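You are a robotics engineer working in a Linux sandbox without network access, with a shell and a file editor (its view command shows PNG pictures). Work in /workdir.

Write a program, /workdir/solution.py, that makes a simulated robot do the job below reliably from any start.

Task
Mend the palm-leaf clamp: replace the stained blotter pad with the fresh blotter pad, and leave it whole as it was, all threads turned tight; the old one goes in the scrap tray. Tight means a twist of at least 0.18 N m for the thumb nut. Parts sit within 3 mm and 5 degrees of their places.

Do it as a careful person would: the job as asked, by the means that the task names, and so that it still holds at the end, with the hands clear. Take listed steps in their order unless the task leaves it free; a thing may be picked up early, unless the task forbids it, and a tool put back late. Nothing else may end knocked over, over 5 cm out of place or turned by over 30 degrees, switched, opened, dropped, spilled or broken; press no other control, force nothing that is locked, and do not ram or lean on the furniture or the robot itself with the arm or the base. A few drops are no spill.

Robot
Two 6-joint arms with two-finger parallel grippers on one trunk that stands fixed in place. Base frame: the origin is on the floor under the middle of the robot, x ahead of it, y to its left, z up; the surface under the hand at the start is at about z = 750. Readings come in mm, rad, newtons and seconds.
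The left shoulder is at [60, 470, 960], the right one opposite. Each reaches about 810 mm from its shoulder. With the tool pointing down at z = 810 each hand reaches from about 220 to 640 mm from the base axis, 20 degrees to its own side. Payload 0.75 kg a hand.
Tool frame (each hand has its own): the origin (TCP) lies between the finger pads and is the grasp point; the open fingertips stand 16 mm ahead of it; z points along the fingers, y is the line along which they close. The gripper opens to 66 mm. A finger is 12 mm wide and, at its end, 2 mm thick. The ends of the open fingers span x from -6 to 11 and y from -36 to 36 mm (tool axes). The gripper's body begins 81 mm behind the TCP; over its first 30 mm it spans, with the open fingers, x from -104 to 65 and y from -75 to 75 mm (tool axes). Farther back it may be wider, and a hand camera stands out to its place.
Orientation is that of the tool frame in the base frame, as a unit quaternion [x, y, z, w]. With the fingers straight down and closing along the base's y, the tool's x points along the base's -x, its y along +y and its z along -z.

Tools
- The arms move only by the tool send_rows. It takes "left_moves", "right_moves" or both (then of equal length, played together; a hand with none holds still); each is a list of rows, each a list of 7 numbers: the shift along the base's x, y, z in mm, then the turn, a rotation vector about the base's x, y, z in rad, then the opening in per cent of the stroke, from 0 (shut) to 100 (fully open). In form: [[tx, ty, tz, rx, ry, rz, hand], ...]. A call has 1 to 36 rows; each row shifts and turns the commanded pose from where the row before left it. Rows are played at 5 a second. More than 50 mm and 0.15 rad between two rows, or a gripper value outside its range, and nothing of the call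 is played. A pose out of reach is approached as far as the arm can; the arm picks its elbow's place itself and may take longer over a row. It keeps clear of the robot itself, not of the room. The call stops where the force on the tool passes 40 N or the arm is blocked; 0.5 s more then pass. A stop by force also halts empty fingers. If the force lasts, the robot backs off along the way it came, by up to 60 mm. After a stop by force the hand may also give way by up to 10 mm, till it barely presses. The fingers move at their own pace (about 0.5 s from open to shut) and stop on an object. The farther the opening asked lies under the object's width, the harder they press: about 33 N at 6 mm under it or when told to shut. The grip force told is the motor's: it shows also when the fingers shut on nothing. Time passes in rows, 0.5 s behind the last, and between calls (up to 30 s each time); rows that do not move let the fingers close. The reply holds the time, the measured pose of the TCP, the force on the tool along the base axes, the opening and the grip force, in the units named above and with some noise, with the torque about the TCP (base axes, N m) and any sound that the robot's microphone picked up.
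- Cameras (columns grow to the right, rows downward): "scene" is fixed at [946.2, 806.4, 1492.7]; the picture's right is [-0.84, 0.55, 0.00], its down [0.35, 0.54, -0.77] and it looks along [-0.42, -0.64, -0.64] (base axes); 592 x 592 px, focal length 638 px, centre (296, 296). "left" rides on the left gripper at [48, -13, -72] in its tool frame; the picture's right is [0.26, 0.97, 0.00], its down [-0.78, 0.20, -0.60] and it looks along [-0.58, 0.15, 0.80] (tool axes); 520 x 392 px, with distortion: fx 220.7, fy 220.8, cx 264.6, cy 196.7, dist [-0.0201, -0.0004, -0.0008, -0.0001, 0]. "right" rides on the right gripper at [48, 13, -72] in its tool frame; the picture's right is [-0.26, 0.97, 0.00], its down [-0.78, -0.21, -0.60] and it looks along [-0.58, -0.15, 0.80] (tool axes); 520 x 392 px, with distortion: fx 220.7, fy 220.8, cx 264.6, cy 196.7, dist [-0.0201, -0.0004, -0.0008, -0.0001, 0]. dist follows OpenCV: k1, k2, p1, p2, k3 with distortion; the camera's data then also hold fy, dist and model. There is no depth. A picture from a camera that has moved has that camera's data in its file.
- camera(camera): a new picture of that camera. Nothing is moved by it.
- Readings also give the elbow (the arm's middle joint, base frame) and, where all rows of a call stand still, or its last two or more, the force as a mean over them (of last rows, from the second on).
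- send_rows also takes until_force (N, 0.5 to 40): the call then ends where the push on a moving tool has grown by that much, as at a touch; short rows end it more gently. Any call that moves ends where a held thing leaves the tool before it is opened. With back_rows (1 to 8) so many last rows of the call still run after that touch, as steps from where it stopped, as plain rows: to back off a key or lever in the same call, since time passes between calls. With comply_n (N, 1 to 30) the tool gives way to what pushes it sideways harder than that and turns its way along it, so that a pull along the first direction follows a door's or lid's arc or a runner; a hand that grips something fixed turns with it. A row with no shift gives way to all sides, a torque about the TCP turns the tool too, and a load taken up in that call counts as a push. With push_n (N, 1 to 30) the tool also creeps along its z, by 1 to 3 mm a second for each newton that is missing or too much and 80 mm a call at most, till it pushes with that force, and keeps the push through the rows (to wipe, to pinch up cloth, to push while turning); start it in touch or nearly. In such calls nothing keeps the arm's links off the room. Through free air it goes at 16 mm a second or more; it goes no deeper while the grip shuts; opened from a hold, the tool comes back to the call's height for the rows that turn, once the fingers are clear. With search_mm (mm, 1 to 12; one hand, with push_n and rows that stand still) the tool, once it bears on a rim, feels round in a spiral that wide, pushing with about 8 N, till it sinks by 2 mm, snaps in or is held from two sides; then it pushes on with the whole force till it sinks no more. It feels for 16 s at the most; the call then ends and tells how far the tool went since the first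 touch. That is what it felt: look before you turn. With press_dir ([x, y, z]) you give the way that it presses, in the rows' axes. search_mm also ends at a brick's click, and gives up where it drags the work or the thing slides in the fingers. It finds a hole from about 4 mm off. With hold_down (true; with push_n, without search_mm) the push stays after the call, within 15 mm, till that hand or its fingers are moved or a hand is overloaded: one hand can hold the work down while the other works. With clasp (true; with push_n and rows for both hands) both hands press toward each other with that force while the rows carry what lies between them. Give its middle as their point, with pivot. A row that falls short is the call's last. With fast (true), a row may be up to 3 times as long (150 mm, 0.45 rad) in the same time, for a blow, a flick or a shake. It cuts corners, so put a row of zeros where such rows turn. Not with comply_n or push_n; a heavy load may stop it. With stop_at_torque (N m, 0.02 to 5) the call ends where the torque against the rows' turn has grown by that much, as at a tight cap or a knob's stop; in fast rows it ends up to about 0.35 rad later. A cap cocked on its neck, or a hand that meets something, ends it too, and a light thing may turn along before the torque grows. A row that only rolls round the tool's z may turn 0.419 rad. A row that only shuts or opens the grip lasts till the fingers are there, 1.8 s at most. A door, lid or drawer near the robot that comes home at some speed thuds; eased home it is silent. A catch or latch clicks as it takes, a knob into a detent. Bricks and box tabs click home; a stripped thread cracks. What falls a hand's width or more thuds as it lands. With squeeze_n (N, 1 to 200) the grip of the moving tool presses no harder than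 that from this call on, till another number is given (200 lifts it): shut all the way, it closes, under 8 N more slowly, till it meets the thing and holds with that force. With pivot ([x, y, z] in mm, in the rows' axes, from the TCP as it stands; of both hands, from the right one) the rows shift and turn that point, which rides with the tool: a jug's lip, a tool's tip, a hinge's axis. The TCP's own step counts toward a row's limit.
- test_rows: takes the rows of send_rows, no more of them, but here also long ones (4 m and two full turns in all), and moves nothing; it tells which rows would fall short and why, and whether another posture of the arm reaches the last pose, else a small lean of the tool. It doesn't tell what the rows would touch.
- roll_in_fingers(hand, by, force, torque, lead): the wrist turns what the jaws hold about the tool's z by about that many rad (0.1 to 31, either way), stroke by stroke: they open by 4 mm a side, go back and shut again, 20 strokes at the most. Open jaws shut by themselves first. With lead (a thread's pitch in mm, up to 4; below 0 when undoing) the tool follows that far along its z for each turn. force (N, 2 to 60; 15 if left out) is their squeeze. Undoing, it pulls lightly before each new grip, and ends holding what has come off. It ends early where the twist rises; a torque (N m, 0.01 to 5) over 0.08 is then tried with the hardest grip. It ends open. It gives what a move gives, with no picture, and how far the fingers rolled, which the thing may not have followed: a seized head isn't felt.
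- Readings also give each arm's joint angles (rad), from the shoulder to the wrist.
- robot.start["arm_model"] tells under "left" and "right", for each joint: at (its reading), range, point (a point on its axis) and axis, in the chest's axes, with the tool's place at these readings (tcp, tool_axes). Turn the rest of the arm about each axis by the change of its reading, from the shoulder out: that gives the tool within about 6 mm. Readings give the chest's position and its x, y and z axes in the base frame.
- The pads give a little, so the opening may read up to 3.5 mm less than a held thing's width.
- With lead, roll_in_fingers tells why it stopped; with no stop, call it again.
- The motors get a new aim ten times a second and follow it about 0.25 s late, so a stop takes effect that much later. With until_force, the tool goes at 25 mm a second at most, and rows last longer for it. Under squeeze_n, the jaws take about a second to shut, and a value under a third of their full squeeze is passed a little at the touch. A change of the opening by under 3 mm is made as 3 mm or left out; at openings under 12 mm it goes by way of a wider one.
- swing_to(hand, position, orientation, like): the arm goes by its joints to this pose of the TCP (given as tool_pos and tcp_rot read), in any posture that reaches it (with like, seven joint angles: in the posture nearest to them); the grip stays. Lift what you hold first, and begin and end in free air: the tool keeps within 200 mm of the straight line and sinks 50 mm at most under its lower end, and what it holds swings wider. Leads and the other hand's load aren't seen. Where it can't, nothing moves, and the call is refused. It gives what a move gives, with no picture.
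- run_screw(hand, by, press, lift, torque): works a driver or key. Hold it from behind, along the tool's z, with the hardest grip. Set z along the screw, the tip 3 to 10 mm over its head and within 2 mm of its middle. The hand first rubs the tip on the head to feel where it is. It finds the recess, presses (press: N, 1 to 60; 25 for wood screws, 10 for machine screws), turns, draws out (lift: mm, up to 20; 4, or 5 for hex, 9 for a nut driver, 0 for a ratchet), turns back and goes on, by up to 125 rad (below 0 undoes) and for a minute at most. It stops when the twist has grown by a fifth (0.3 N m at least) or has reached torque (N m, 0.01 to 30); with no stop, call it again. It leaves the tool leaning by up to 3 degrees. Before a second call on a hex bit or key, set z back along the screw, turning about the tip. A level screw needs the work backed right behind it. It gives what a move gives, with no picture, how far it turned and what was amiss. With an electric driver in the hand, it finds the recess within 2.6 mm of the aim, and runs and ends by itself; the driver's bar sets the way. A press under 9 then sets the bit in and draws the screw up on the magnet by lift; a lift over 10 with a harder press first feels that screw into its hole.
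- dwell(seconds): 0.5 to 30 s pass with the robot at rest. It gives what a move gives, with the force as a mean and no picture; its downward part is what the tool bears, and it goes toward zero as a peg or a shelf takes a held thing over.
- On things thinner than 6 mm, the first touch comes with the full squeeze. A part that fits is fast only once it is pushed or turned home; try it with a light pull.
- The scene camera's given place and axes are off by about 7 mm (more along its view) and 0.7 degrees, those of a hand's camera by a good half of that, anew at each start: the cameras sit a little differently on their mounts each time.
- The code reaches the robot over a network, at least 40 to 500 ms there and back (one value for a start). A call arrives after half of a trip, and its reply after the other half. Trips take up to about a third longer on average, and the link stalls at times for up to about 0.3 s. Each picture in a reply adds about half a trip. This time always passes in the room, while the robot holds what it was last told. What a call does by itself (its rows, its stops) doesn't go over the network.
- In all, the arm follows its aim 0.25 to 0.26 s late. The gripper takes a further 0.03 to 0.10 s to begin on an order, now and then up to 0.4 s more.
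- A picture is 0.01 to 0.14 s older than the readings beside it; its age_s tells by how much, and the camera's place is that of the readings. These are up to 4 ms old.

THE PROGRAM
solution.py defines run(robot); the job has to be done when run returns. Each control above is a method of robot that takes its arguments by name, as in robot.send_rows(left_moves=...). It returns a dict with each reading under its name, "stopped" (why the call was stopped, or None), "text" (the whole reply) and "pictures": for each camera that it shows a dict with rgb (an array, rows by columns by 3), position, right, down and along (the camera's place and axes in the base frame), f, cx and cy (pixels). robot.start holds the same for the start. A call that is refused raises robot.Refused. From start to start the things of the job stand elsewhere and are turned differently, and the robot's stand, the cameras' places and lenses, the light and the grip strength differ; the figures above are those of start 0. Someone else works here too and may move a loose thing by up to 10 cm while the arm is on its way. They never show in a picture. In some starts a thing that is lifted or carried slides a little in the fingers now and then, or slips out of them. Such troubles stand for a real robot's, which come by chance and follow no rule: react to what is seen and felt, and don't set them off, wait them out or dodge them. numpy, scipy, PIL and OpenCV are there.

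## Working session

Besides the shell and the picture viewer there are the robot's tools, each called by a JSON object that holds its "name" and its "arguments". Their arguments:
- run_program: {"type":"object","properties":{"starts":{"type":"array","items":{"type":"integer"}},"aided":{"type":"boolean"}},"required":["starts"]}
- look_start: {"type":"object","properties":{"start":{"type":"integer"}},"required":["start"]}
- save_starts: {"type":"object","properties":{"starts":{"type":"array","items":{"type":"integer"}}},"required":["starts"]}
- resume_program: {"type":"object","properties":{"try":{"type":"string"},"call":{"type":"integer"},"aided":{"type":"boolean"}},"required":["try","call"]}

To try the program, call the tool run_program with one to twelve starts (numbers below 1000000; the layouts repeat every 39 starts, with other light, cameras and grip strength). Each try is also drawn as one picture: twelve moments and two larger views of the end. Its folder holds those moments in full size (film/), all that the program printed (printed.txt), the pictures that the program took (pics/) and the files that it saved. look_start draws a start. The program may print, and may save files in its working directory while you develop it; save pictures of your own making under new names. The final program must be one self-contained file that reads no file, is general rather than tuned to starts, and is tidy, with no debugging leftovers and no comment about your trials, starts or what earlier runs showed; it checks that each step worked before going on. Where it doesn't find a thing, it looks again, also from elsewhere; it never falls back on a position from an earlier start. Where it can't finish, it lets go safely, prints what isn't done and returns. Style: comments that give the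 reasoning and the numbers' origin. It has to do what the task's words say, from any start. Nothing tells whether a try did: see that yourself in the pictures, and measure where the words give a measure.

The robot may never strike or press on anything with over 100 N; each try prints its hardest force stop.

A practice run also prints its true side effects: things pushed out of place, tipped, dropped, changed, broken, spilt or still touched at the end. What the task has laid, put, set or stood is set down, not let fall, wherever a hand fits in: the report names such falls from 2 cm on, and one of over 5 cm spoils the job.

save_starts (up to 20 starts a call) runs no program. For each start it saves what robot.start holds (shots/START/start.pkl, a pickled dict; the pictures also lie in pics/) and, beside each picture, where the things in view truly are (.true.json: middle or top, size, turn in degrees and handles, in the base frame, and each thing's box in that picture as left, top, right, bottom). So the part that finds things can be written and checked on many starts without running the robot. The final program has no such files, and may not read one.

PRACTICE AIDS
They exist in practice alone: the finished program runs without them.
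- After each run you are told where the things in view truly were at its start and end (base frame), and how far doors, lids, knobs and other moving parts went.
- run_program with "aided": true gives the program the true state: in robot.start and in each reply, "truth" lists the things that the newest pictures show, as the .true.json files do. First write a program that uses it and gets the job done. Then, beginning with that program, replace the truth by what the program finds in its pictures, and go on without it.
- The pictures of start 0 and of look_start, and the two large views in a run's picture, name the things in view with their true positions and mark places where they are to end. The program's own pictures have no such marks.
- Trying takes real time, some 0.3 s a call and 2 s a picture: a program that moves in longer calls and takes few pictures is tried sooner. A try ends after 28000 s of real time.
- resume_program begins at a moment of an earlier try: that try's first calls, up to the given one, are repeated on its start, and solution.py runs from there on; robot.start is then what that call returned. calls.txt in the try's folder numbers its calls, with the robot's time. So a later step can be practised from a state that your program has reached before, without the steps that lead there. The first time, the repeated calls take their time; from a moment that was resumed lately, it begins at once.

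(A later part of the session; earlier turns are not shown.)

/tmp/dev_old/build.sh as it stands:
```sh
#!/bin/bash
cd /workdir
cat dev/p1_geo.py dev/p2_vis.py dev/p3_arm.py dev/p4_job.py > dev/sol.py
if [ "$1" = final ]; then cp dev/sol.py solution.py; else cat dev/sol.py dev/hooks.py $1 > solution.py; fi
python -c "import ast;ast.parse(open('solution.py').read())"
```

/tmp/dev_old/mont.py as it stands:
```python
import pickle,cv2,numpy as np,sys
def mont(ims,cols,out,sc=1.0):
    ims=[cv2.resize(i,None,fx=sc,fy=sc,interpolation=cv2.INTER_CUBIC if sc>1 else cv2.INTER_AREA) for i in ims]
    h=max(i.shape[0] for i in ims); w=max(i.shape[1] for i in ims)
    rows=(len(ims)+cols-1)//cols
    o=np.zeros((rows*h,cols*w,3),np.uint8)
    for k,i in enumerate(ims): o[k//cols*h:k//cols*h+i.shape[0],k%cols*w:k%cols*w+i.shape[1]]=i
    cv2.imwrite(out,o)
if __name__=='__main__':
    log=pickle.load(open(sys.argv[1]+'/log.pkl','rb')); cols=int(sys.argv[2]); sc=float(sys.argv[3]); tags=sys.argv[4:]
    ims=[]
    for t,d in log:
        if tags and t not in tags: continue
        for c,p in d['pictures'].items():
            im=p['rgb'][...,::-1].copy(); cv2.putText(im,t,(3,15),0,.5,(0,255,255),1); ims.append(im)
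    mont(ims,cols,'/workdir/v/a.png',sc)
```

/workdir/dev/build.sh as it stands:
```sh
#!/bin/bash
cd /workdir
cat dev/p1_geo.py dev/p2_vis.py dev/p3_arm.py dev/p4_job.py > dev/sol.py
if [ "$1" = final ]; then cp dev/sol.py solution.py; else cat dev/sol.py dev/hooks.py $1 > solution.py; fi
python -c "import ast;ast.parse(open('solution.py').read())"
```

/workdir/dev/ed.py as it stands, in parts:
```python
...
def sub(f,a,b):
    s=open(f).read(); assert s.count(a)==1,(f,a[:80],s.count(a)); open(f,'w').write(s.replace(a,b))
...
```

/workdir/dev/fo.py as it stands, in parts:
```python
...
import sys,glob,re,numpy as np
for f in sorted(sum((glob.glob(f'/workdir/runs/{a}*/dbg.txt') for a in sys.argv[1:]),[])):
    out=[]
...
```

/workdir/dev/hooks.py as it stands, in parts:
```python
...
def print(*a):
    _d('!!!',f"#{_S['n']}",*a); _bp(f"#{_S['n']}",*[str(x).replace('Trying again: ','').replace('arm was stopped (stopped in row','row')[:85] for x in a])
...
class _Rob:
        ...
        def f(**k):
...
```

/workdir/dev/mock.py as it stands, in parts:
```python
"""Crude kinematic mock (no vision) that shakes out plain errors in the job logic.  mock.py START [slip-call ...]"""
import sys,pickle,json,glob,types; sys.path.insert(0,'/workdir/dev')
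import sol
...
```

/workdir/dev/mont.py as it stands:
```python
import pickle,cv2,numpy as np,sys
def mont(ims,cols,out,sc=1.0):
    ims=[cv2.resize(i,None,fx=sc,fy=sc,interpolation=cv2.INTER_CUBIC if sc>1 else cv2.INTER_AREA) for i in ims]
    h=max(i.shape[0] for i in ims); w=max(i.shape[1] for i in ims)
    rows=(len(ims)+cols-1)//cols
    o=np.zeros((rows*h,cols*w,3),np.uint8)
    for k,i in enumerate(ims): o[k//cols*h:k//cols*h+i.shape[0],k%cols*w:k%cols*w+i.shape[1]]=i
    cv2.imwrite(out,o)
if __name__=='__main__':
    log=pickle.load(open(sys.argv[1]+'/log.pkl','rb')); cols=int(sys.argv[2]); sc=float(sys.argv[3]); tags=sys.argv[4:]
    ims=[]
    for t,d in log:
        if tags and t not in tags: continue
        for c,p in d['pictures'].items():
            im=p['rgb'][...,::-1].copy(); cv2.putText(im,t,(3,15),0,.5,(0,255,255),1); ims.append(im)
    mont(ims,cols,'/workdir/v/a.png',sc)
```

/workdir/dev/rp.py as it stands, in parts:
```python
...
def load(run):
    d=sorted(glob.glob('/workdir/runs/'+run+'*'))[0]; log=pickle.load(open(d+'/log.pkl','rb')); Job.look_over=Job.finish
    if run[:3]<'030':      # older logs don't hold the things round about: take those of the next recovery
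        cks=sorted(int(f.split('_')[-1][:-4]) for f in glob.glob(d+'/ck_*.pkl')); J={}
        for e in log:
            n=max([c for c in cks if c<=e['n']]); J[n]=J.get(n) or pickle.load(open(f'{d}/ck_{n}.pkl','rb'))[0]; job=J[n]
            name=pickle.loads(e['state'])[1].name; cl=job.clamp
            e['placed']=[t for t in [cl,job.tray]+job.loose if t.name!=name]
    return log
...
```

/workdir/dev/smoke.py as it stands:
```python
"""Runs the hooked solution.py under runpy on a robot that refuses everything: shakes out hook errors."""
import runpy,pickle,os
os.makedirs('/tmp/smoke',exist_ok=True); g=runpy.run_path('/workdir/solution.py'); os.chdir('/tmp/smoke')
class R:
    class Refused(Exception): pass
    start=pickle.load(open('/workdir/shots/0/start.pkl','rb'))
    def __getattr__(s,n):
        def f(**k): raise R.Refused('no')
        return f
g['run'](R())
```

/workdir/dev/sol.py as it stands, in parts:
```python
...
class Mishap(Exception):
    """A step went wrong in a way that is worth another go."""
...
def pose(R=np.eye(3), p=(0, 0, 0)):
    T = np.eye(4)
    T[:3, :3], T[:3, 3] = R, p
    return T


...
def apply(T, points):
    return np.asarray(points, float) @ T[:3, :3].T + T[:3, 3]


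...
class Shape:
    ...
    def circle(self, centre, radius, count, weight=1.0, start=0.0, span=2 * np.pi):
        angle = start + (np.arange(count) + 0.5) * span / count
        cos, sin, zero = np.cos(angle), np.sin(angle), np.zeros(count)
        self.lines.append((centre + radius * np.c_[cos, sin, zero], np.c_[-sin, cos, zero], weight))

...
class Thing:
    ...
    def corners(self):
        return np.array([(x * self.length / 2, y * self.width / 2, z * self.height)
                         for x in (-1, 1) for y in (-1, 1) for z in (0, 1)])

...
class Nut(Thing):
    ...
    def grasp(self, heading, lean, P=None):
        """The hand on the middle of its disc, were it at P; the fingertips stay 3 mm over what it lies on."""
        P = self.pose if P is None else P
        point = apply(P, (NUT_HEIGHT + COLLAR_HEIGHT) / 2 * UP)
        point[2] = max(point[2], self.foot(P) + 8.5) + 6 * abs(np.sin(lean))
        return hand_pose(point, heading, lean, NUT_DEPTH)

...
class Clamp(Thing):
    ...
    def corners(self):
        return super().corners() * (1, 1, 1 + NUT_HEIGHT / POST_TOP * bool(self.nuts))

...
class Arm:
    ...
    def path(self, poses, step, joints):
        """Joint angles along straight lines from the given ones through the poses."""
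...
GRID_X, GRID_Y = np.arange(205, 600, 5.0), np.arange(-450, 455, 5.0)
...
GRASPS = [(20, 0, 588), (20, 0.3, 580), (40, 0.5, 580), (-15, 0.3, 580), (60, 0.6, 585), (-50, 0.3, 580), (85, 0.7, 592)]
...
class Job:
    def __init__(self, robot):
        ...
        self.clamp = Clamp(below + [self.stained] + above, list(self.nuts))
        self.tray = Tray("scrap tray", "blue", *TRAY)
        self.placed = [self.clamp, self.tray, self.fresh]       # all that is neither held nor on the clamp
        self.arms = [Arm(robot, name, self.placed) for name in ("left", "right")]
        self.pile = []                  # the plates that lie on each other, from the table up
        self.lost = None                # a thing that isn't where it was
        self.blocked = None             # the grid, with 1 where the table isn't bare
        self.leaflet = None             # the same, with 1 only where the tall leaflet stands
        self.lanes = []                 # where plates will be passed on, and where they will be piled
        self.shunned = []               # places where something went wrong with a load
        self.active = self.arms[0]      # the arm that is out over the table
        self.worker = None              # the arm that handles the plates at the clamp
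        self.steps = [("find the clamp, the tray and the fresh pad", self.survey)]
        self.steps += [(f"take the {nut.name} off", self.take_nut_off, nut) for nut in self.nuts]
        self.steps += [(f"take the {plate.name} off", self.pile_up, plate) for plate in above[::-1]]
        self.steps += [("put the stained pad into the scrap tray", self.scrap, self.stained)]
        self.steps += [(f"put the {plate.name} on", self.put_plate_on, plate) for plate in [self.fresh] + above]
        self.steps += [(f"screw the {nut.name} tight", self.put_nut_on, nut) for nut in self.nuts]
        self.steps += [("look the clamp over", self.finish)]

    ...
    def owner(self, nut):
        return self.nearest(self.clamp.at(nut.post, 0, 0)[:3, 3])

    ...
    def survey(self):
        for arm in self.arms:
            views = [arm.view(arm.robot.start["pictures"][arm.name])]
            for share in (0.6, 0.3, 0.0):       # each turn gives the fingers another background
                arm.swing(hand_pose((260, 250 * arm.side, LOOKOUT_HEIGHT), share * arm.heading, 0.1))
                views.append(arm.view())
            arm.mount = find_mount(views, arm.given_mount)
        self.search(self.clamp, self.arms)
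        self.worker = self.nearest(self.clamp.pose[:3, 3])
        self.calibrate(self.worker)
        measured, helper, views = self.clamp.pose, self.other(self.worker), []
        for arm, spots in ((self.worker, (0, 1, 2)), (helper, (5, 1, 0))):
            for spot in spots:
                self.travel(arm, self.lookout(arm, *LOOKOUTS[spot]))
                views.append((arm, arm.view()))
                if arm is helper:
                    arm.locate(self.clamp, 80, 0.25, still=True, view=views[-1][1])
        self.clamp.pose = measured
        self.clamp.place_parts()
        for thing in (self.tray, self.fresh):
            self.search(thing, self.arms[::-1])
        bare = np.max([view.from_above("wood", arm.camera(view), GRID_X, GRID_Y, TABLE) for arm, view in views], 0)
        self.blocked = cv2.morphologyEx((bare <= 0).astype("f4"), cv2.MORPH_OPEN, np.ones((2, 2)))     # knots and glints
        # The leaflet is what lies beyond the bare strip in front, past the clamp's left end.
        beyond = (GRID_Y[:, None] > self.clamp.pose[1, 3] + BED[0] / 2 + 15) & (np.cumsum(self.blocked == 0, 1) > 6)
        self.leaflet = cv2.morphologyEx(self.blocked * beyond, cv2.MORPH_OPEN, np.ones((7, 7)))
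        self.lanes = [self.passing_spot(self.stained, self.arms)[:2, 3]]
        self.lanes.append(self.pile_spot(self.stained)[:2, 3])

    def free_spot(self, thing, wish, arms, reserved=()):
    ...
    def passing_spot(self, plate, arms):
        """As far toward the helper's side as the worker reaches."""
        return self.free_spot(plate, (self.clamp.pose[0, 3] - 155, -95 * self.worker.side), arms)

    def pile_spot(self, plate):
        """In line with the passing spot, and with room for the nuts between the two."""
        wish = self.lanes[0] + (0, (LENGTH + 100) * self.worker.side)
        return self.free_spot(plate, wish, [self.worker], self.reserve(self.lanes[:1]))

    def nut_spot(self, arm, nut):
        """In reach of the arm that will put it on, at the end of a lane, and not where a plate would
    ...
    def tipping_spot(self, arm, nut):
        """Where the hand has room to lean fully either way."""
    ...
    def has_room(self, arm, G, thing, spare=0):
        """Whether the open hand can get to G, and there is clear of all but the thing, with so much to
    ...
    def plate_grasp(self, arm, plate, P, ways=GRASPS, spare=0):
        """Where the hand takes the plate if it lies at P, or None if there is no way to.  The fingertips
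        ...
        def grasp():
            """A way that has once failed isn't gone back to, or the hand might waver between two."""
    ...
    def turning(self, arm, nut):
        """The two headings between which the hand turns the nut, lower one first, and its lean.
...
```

```bash
cd /workdir && cat dev/ed.py && python - <<'E'
import sys; sys.path.insert(0,'dev')
from ed import *
sub(j,'''        self.lanes = [self.passing_spot(self.stained, self.arms)[:2, 3]]
        self.lanes.append(self.pile_spot(self.stained)[:2, 3])
''','''        self.lanes = []
        self.keep_lane(self.passing_spot(self.stained, self.arms))
        self.keep_lane(self.pile_spot(self.stained))

    def keep_lane(self, spot):
        if spot is None:
            raise Mishap("no room for the plates is seen on the table")
        self.lanes.append(spot[:2, 3])
''')
E
cat > dev/maps.py <<'E'
import sys,glob,pickle; sys.path.insert(0,'/workdir/dev')
import sol; from sol import *
from mont import mont
Job.look_over=Job.finish; ims=[]
for run in sorted(sum((glob.glob('/workdir/runs/'+a+'*') for a in sys.argv[1:]),[])):
    cks=sorted(glob.glob(run+'/ck_*.pkl'),key=lambda f:int(f.split('_')[-1][:-4]))
    job=None
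    for c in cks:
        jb=pickle.load(open(c,'rb'))[0]
        if jb.blocked is not None: job=jb; break
    if job is None: continue
    job.shunned=[]
    for a in job.arms: a.placed=job.placed
    k=2; im=cv2.cvtColor(cv2.resize((255-100*job.blocked-80*job.leaflet).astype('u1'),None,fx=k,fy=k,interpolation=0),8)
    px=lambda p:(int((p[0]-GRID_X[0])/5*k+k/2),int((p[1]-GRID_Y[0])/5*k+k/2))
    def box(P,t,c):
        q=apply(P,t.corners())[[0,2,6,4]]; cv2.polylines(im,[np.array([px(p) for p in q])],True,c,1)
    for t in (job.clamp,job.tray,job.fresh): box(t.pose,t,(255,0,0))
    out=[]; rel=lambda S:None if S is None else tuple(int(v) for v in S[:2,3])
    try:
        job.lanes=[]; job.keep_lane(job.passing_spot(job.stained,job.arms)); job.keep_lane(job.pile_spot(job.stained))
        for i,nut in enumerate(job.nuts):
            arm=job.owner(nut)
            S=job.tipping_spot(arm,nut); out.append('T'+arm.name[0]+str(rel(S)))
            if S is not None: cv2.circle(im,px(S[:2,3]),2+2*i,(255,0,255),1)
            S=job.nut_spot(arm,nut); box(S,nut,(0,160,200)); nut.pose=S; job.placed.append(nut); job.clamp.nuts.remove(nut); out.append('N'+str(rel(S)))
        S=job.pile_spot(job.fresh); box(S,job.fresh,(0,0,255)); b=job.clamp.plates[-1]; b.pose=S; job.placed.append(b); out.append('P'+str(rel(S)))
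        S=job.passing_spot(job.stained,job.arms); box(S,job.fresh,(0,160,0)); out.append('H'+str(rel(S)))
        for arm in job.arms:
            out.append(arm.name[0]+str(int(job.plate_grasp(arm,job.stained,S,GRASPS[:1],1) is not None)))
        out.append('p'+str(int(job.plate_grasp(job.worker,b,b.pose,GRASPS[:1],1) is not None)))
        for nut in job.nuts:
            arm=job.owner(nut); lean=job.turning(arm,nut)[2]
            out.append('n%d'%sum(job.has_room(arm,nut.grasp(sh*arm.heading,lean),nut,1) for sh in np.arange(-1,3,.5)))
    except (Failure,Mishap,AttributeError,TypeError) as f: print(run,repr(f))
    print(run[-11:],job.clamp.pose[:2,3].round(),' '.join(out))
    im=im[::-1].copy(); cv2.putText(im,run.split('/')[-1][9:],(120,15),0,.5,(0,0,255),1); ims.append(im)
mont(ims,8,'/workdir/v/a.png',1.0)
E
dev/build.sh; python dev/maps.py 030 035 029
```

```text
g,v,r,j='dev/p1_geo.py','dev/p2_vis.py','dev/p3_arm.py','dev/p4_job.py'
def sub(f,a,b):
    s=open(f).read(); assert s.count(a)==1,(f,a[:80],s.count(a)); open(f,'w').write(s.replace(a,b))
def cut(f,a,z,b):
    """replace from the start of a up to (not including) z"""
    s=open(f).read(); assert s.count(a)==1,(f,a[:80],s.count(a)); i=s.index(a); k=s.index(z,i+1); open(f,'w').write(s[:i]+b+s[k:])Traceback (most recent call last):
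  File "/workdir/dev/maps.py", line 13, in <module>
    for a in job.arms: a.placed=job.placed
                                ^^^^^^^^^^
AttributeError: 'Job' object has no attribute 'placed'
```

```bash
cd /workdir && python dev/maps.py 030 035
```

```text
030_start40 [459. 114.] Tl(320, 115) N(290, 125) Tl(290, 90) N(290, 90) P(290, 275) H(300, -75) l1 r1 p1 n2 n3
030_start41 [510. 115.] Tl(370, 115) N(340, 145) Tl(340, 110) N(340, 110) P(340, 295) H(340, -55) l1 r1 p1 n2 n3
030_start48 [499. 111.] Tl(360, 110) N(330, 140) Tl(330, 105) N(330, 105) P(330, 290) H(330, -60) l1 r1 p1 n2 n3
030_start49 [409. 112.] Tl(270, 110) N(300, -35) Tl(270, 110) N(300, 0) P(250, 180) H(250, -95) l1 r1 p1 n3 n3
030_start50 [513. 167.] Tl(375, 165) N(340, 145) Tl(345, 180) N(340, 110) P(340, 295) H(340, -55) l1 r1 p1 n2 n3
030_start69 [404. 163.] Tl(290, 165) N(255, 100) Tl(290, 165) N(255, 65) P(255, 250) H(250, -95) l1 r1 p1 n2 n2
030_start71 [413. 164.] Tl(275, 165) N(260, 105) Tl(275, 165) N(260, 70) P(260, 255) H(260, -90) l1 r1 p1 n2 n2
030_start73 [404.  16.] Tl(265, 45) N(255, 100) Tr(265, -45) N(250, -255) P(255, 250) H(250, -95) l1 r1 p1 n2 n3
030_start76 [518. 113.] Tl(380, 115) N(340, 145) Tl(350, 110) N(340, 110) P(340, 295) H(340, -55) l1 r1 p1 n2 n3
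030_start77 [457.  64.] Tl(315, 65) N(290, 120) Tl(315, 65) N(290, 85) P(290, 270) H(290, -80) l1 r1 p1 n2 n3
030_start82 [412. 116.] Tl(270, 115) N(260, 105) Tl(270, 140) N(260, 70) P(260, 255) H(255, -90) l1 r1 p1 n2 n2
030_start89 [513. 166.] Tl(375, 165) N(340, 145) Tl(345, 180) N(340, 110) P(340, 295) H(340, -55) l1 r1 p1 n2 n3
035_start42 [461. 115.] Tl(320, 115) N(285, 125) Tl(290, 90) N(285, 90) P(285, 275) H(300, -75) l1 r1 p1 n2 n3
035_start44 [426.  63.] Tl(285, 65) N(265, 110) Tl(285, 65) N(265, 75) P(265, 260) H(265, -90) l1 r1 p1 n2 n2
035_start45 [405.  63.] Tl(265, 65) N(255, 100) Tl(265, 65) N(255, 65) P(255, 250) H(250, -95) l1 r1 p1 n2 n2
035_start46 [412.  67.] Tl(270, 65) N(260, 105) Tl(270, 65) N(260, 70) P(260, 255) H(255, -90) l1 r1 p1 n2 n2
035_start47 [398.  64.] Tl(260, 65) N(255, 100) Tl(260, 65) N(255, 65) P(255, 250) H(250, -95) l1 r1 p1 n2 n2
035_start52 [408.  66.] Tl(270, 65) N(255, 100) Tl(270, 65) N(255, 65) P(255, 250) H(250, -95) l1 r1 p1 n2 n2
035_start54 [403.  65.] Tl(265, 65) N(255, 100) Tl(265, 65) N(255, 65) P(255, 250) H(250, -95) l1 r1 p1 n2 n2
035_start55 [414.  15.] Tl(275, 45) N(255, 100) Tr(275, -45) N(260, -250) P(255, 250) H(260, -90) l1 r1 p1 n2 n3
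```

View /workdir/v/a.png

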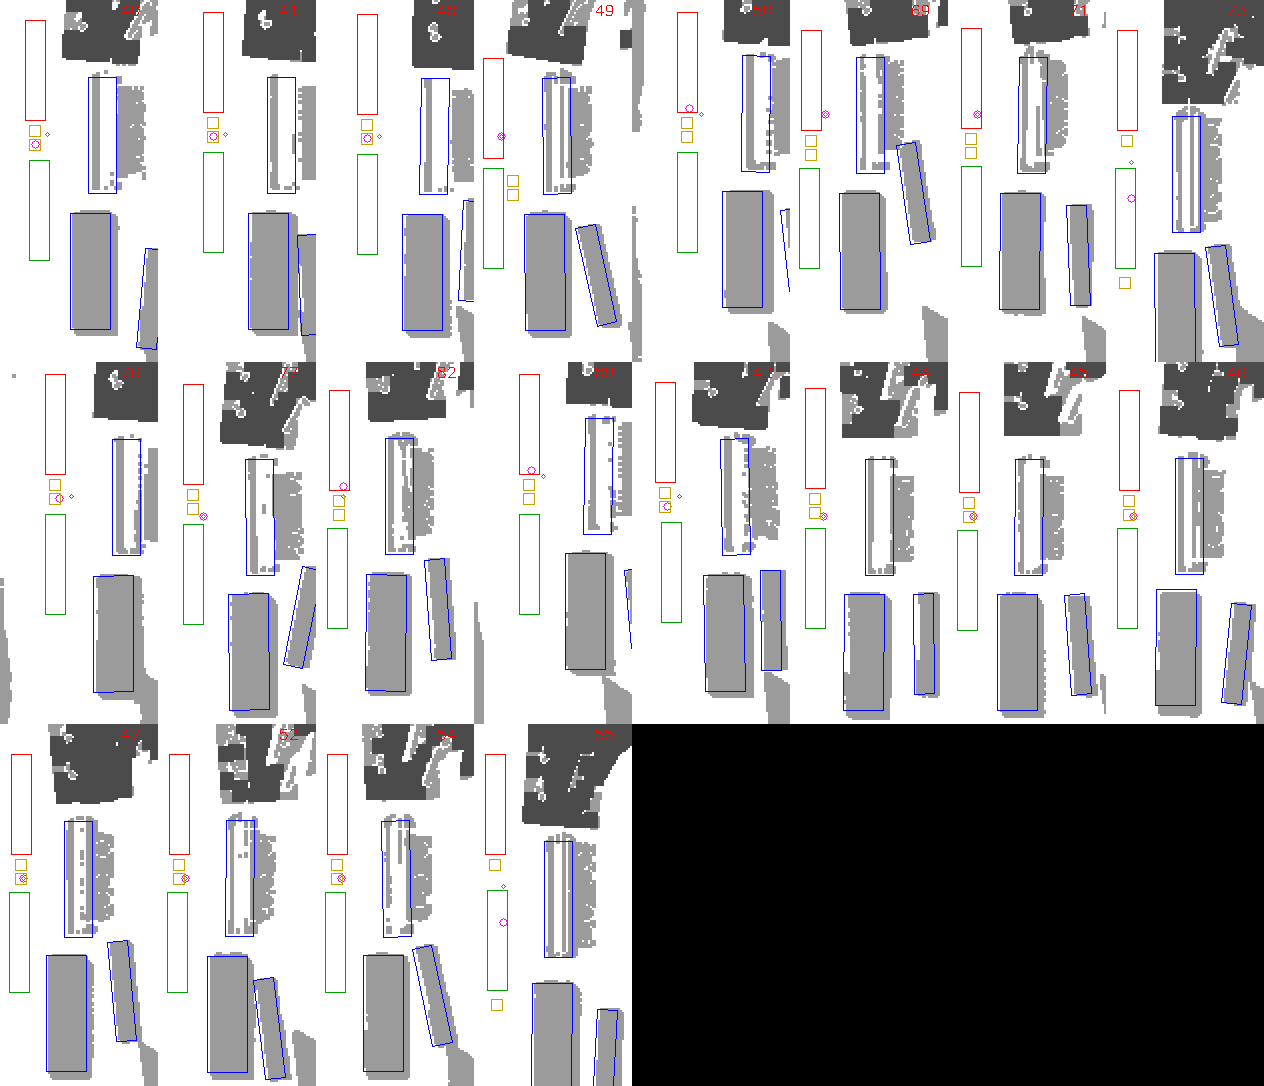

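```bash
cd /workdir && ls shots | tr '\n' ' '; for s in 0 1 4 12 2 14 30 11 22 29; do (python dev/mock.py $s > /tmp/m_$s.txt 2>&1 &) ; [ $((s%2)) = 0 ] && sleep 8; done; sleep 75; for s in 0 1 4 12 2 14 30 11 22 29; do echo "== $s"; grep -v '  put' /tmp/m_$s.txt | cut -c1-200; done
```

```text
0 1 10 11 12 13 14 15 16 17 18 19 2 20 21 22 23 24 25 26 27 28 29 3 30 31 32 33 34 35 36 37 38 4 5 6 7 8 9 == 0
652 1253 820 {'left nut': np.float64(-0.2826327703479958), 'right nut': np.float64(-0.3015199927809687)} {'clamp': array([410.,  65., 750.]), 'fresh pad': array([409.8,  65.5, 788. ]), 'scrap tray': a
== 1
654 1254 801 {'left nut': np.float64(-0.2826357193044058), 'right nut': np.float64(-0.2995604997885542)} {'clamp': array([460., 115., 750.]), 'fresh pad': array([459.8, 115.7, 788. ]), 'scrap tray': a
== 4
544 989 799 {'left nut': np.float64(-0.28265779282246173), 'right nut': np.float64(-0.2826133683639635)} {'clamp': array([410., 115., 750.]), 'fresh pad': array([409.9, 115.6, 788. ]), 'scrap tray': a
== 12
536 997 782 {'left nut': np.float64(-0.2827364218423717), 'right nut': np.float64(-0.282538411306032)} {'clamp': array([410.,  15., 750.]), 'fresh pad': array([409.7,  15.7, 788. ]), 'scrap tray': arr
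== 2
652 1256 813 {'left nut': np.float64(-0.2825813876430011), 'right nut': np.float64(-0.3023508086507753)} {'clamp': array([510., 115., 750.]), 'fresh pad': array([509.7, 115.4, 788. ]), 'scrap tray': a
== 14
652 1256 834 {'left nut': np.float64(-0.2826360994996161), 'right nut': np.float64(-0.30203830562861006)} {'clamp': array([460.,  65., 750.]), 'fresh pad': array([460. ,  65.5, 788. ]), 'scrap tray': 
== 30
543 984 796 {'left nut': np.float64(-0.2827204034388259), 'right nut': np.float64(-0.28270429429239635)} {'clamp': array([410., 165., 750.]), 'fresh pad': array([409.8, 165.6, 788. ]), 'scrap tray': a
== 11
650 1246 796 {'left nut': np.float64(-0.2826255328427577), 'right nut': np.float64(-0.2991624050539658)} {'clamp': array([510., 165., 750.]), 'fresh pad': array([509.9, 165.5, 788. ]), 'scrap tray': a
== 22
517 944 686 {'left nut': np.float64(-0.282740854314398), 'right nut': np.float64(-0.2824639851634995)} {'clamp': array([410., -35., 750.]), 'fresh pad': array([410. , -35.5, 788. ]), 'scrap tray': arr
== 29
546 990 788 {'left nut': np.float64(-0.2826879381315728), 'right nut': np.float64(-0.28259027317185054)} {'clamp': array([460., 165., 750.]), 'fresh pad': array([459.8, 165.6, 788. ]), 'scrap tray': a
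```

```bash
cd /workdir && dev/build.sh && python dev/smoke.py 2>&1 | tail -3; cat dev/t7.py; (nohup python dev/t7.py 030 035 > /tmp/t7.txt 2>&1 &)
```

```text
#0 On the way out: no.
#0 On the way out: no.
END None
"""replay of the askew sightings against the truth"""
import sys,time; sys.path.insert(0,'/workdir/dev')
from rp import *
NAMES={'stained pad':'stained blotter pad','fresh pad':'fresh blotter pad','top pad':'blotter pad','pale bundle':'pale leaf bundle','board':'clamp board','left nut':'thumb nut','right nut':'thumb nut'}
for d in sorted(sum((glob.glob('/workdir/runs/'+a+'*') for a in sys.argv[1:]),[])):
    run=d.split('/')[-1]; out=[]
    for e in load(run):
        if e['kind']!='locate' or not pickle.loads(e['state'])[1].askew: continue
        t0=time.process_time(); arm,thing,view,ok,P=replay(e)
        tr=[t for t in e['truth'] or [] if t['name']==NAMES[thing.name] and 'centre' in t]
        def off(P):
            c=apply(P,thing.height/2*UP); t=min(tr,key=lambda t:np.linalg.norm(c-t['centre'])) if tr else None
            if t is None: return 'X'
            dd=c-t['centre']; tilt=np.degrees(np.arccos(P[2,2]))
            return 'g' if np.hypot(*dd[:2])<22 and abs(dd[2])<5 and min(abs(tilt-t['tilt']),abs(180-tilt-t['tilt']) if isinstance(thing,Plate) else 99)<12 else 'B'
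        print(run,e['n'],thing.name.replace(' ','_'),'old',off(e['pose']) if e['ok'] else '-','new',off(P) if ok else '-','raw',max([m[2] for m in M]+[0]),'r',e['args'][0],f't {time.process_time()-t0:.1f}',flush=True)
```

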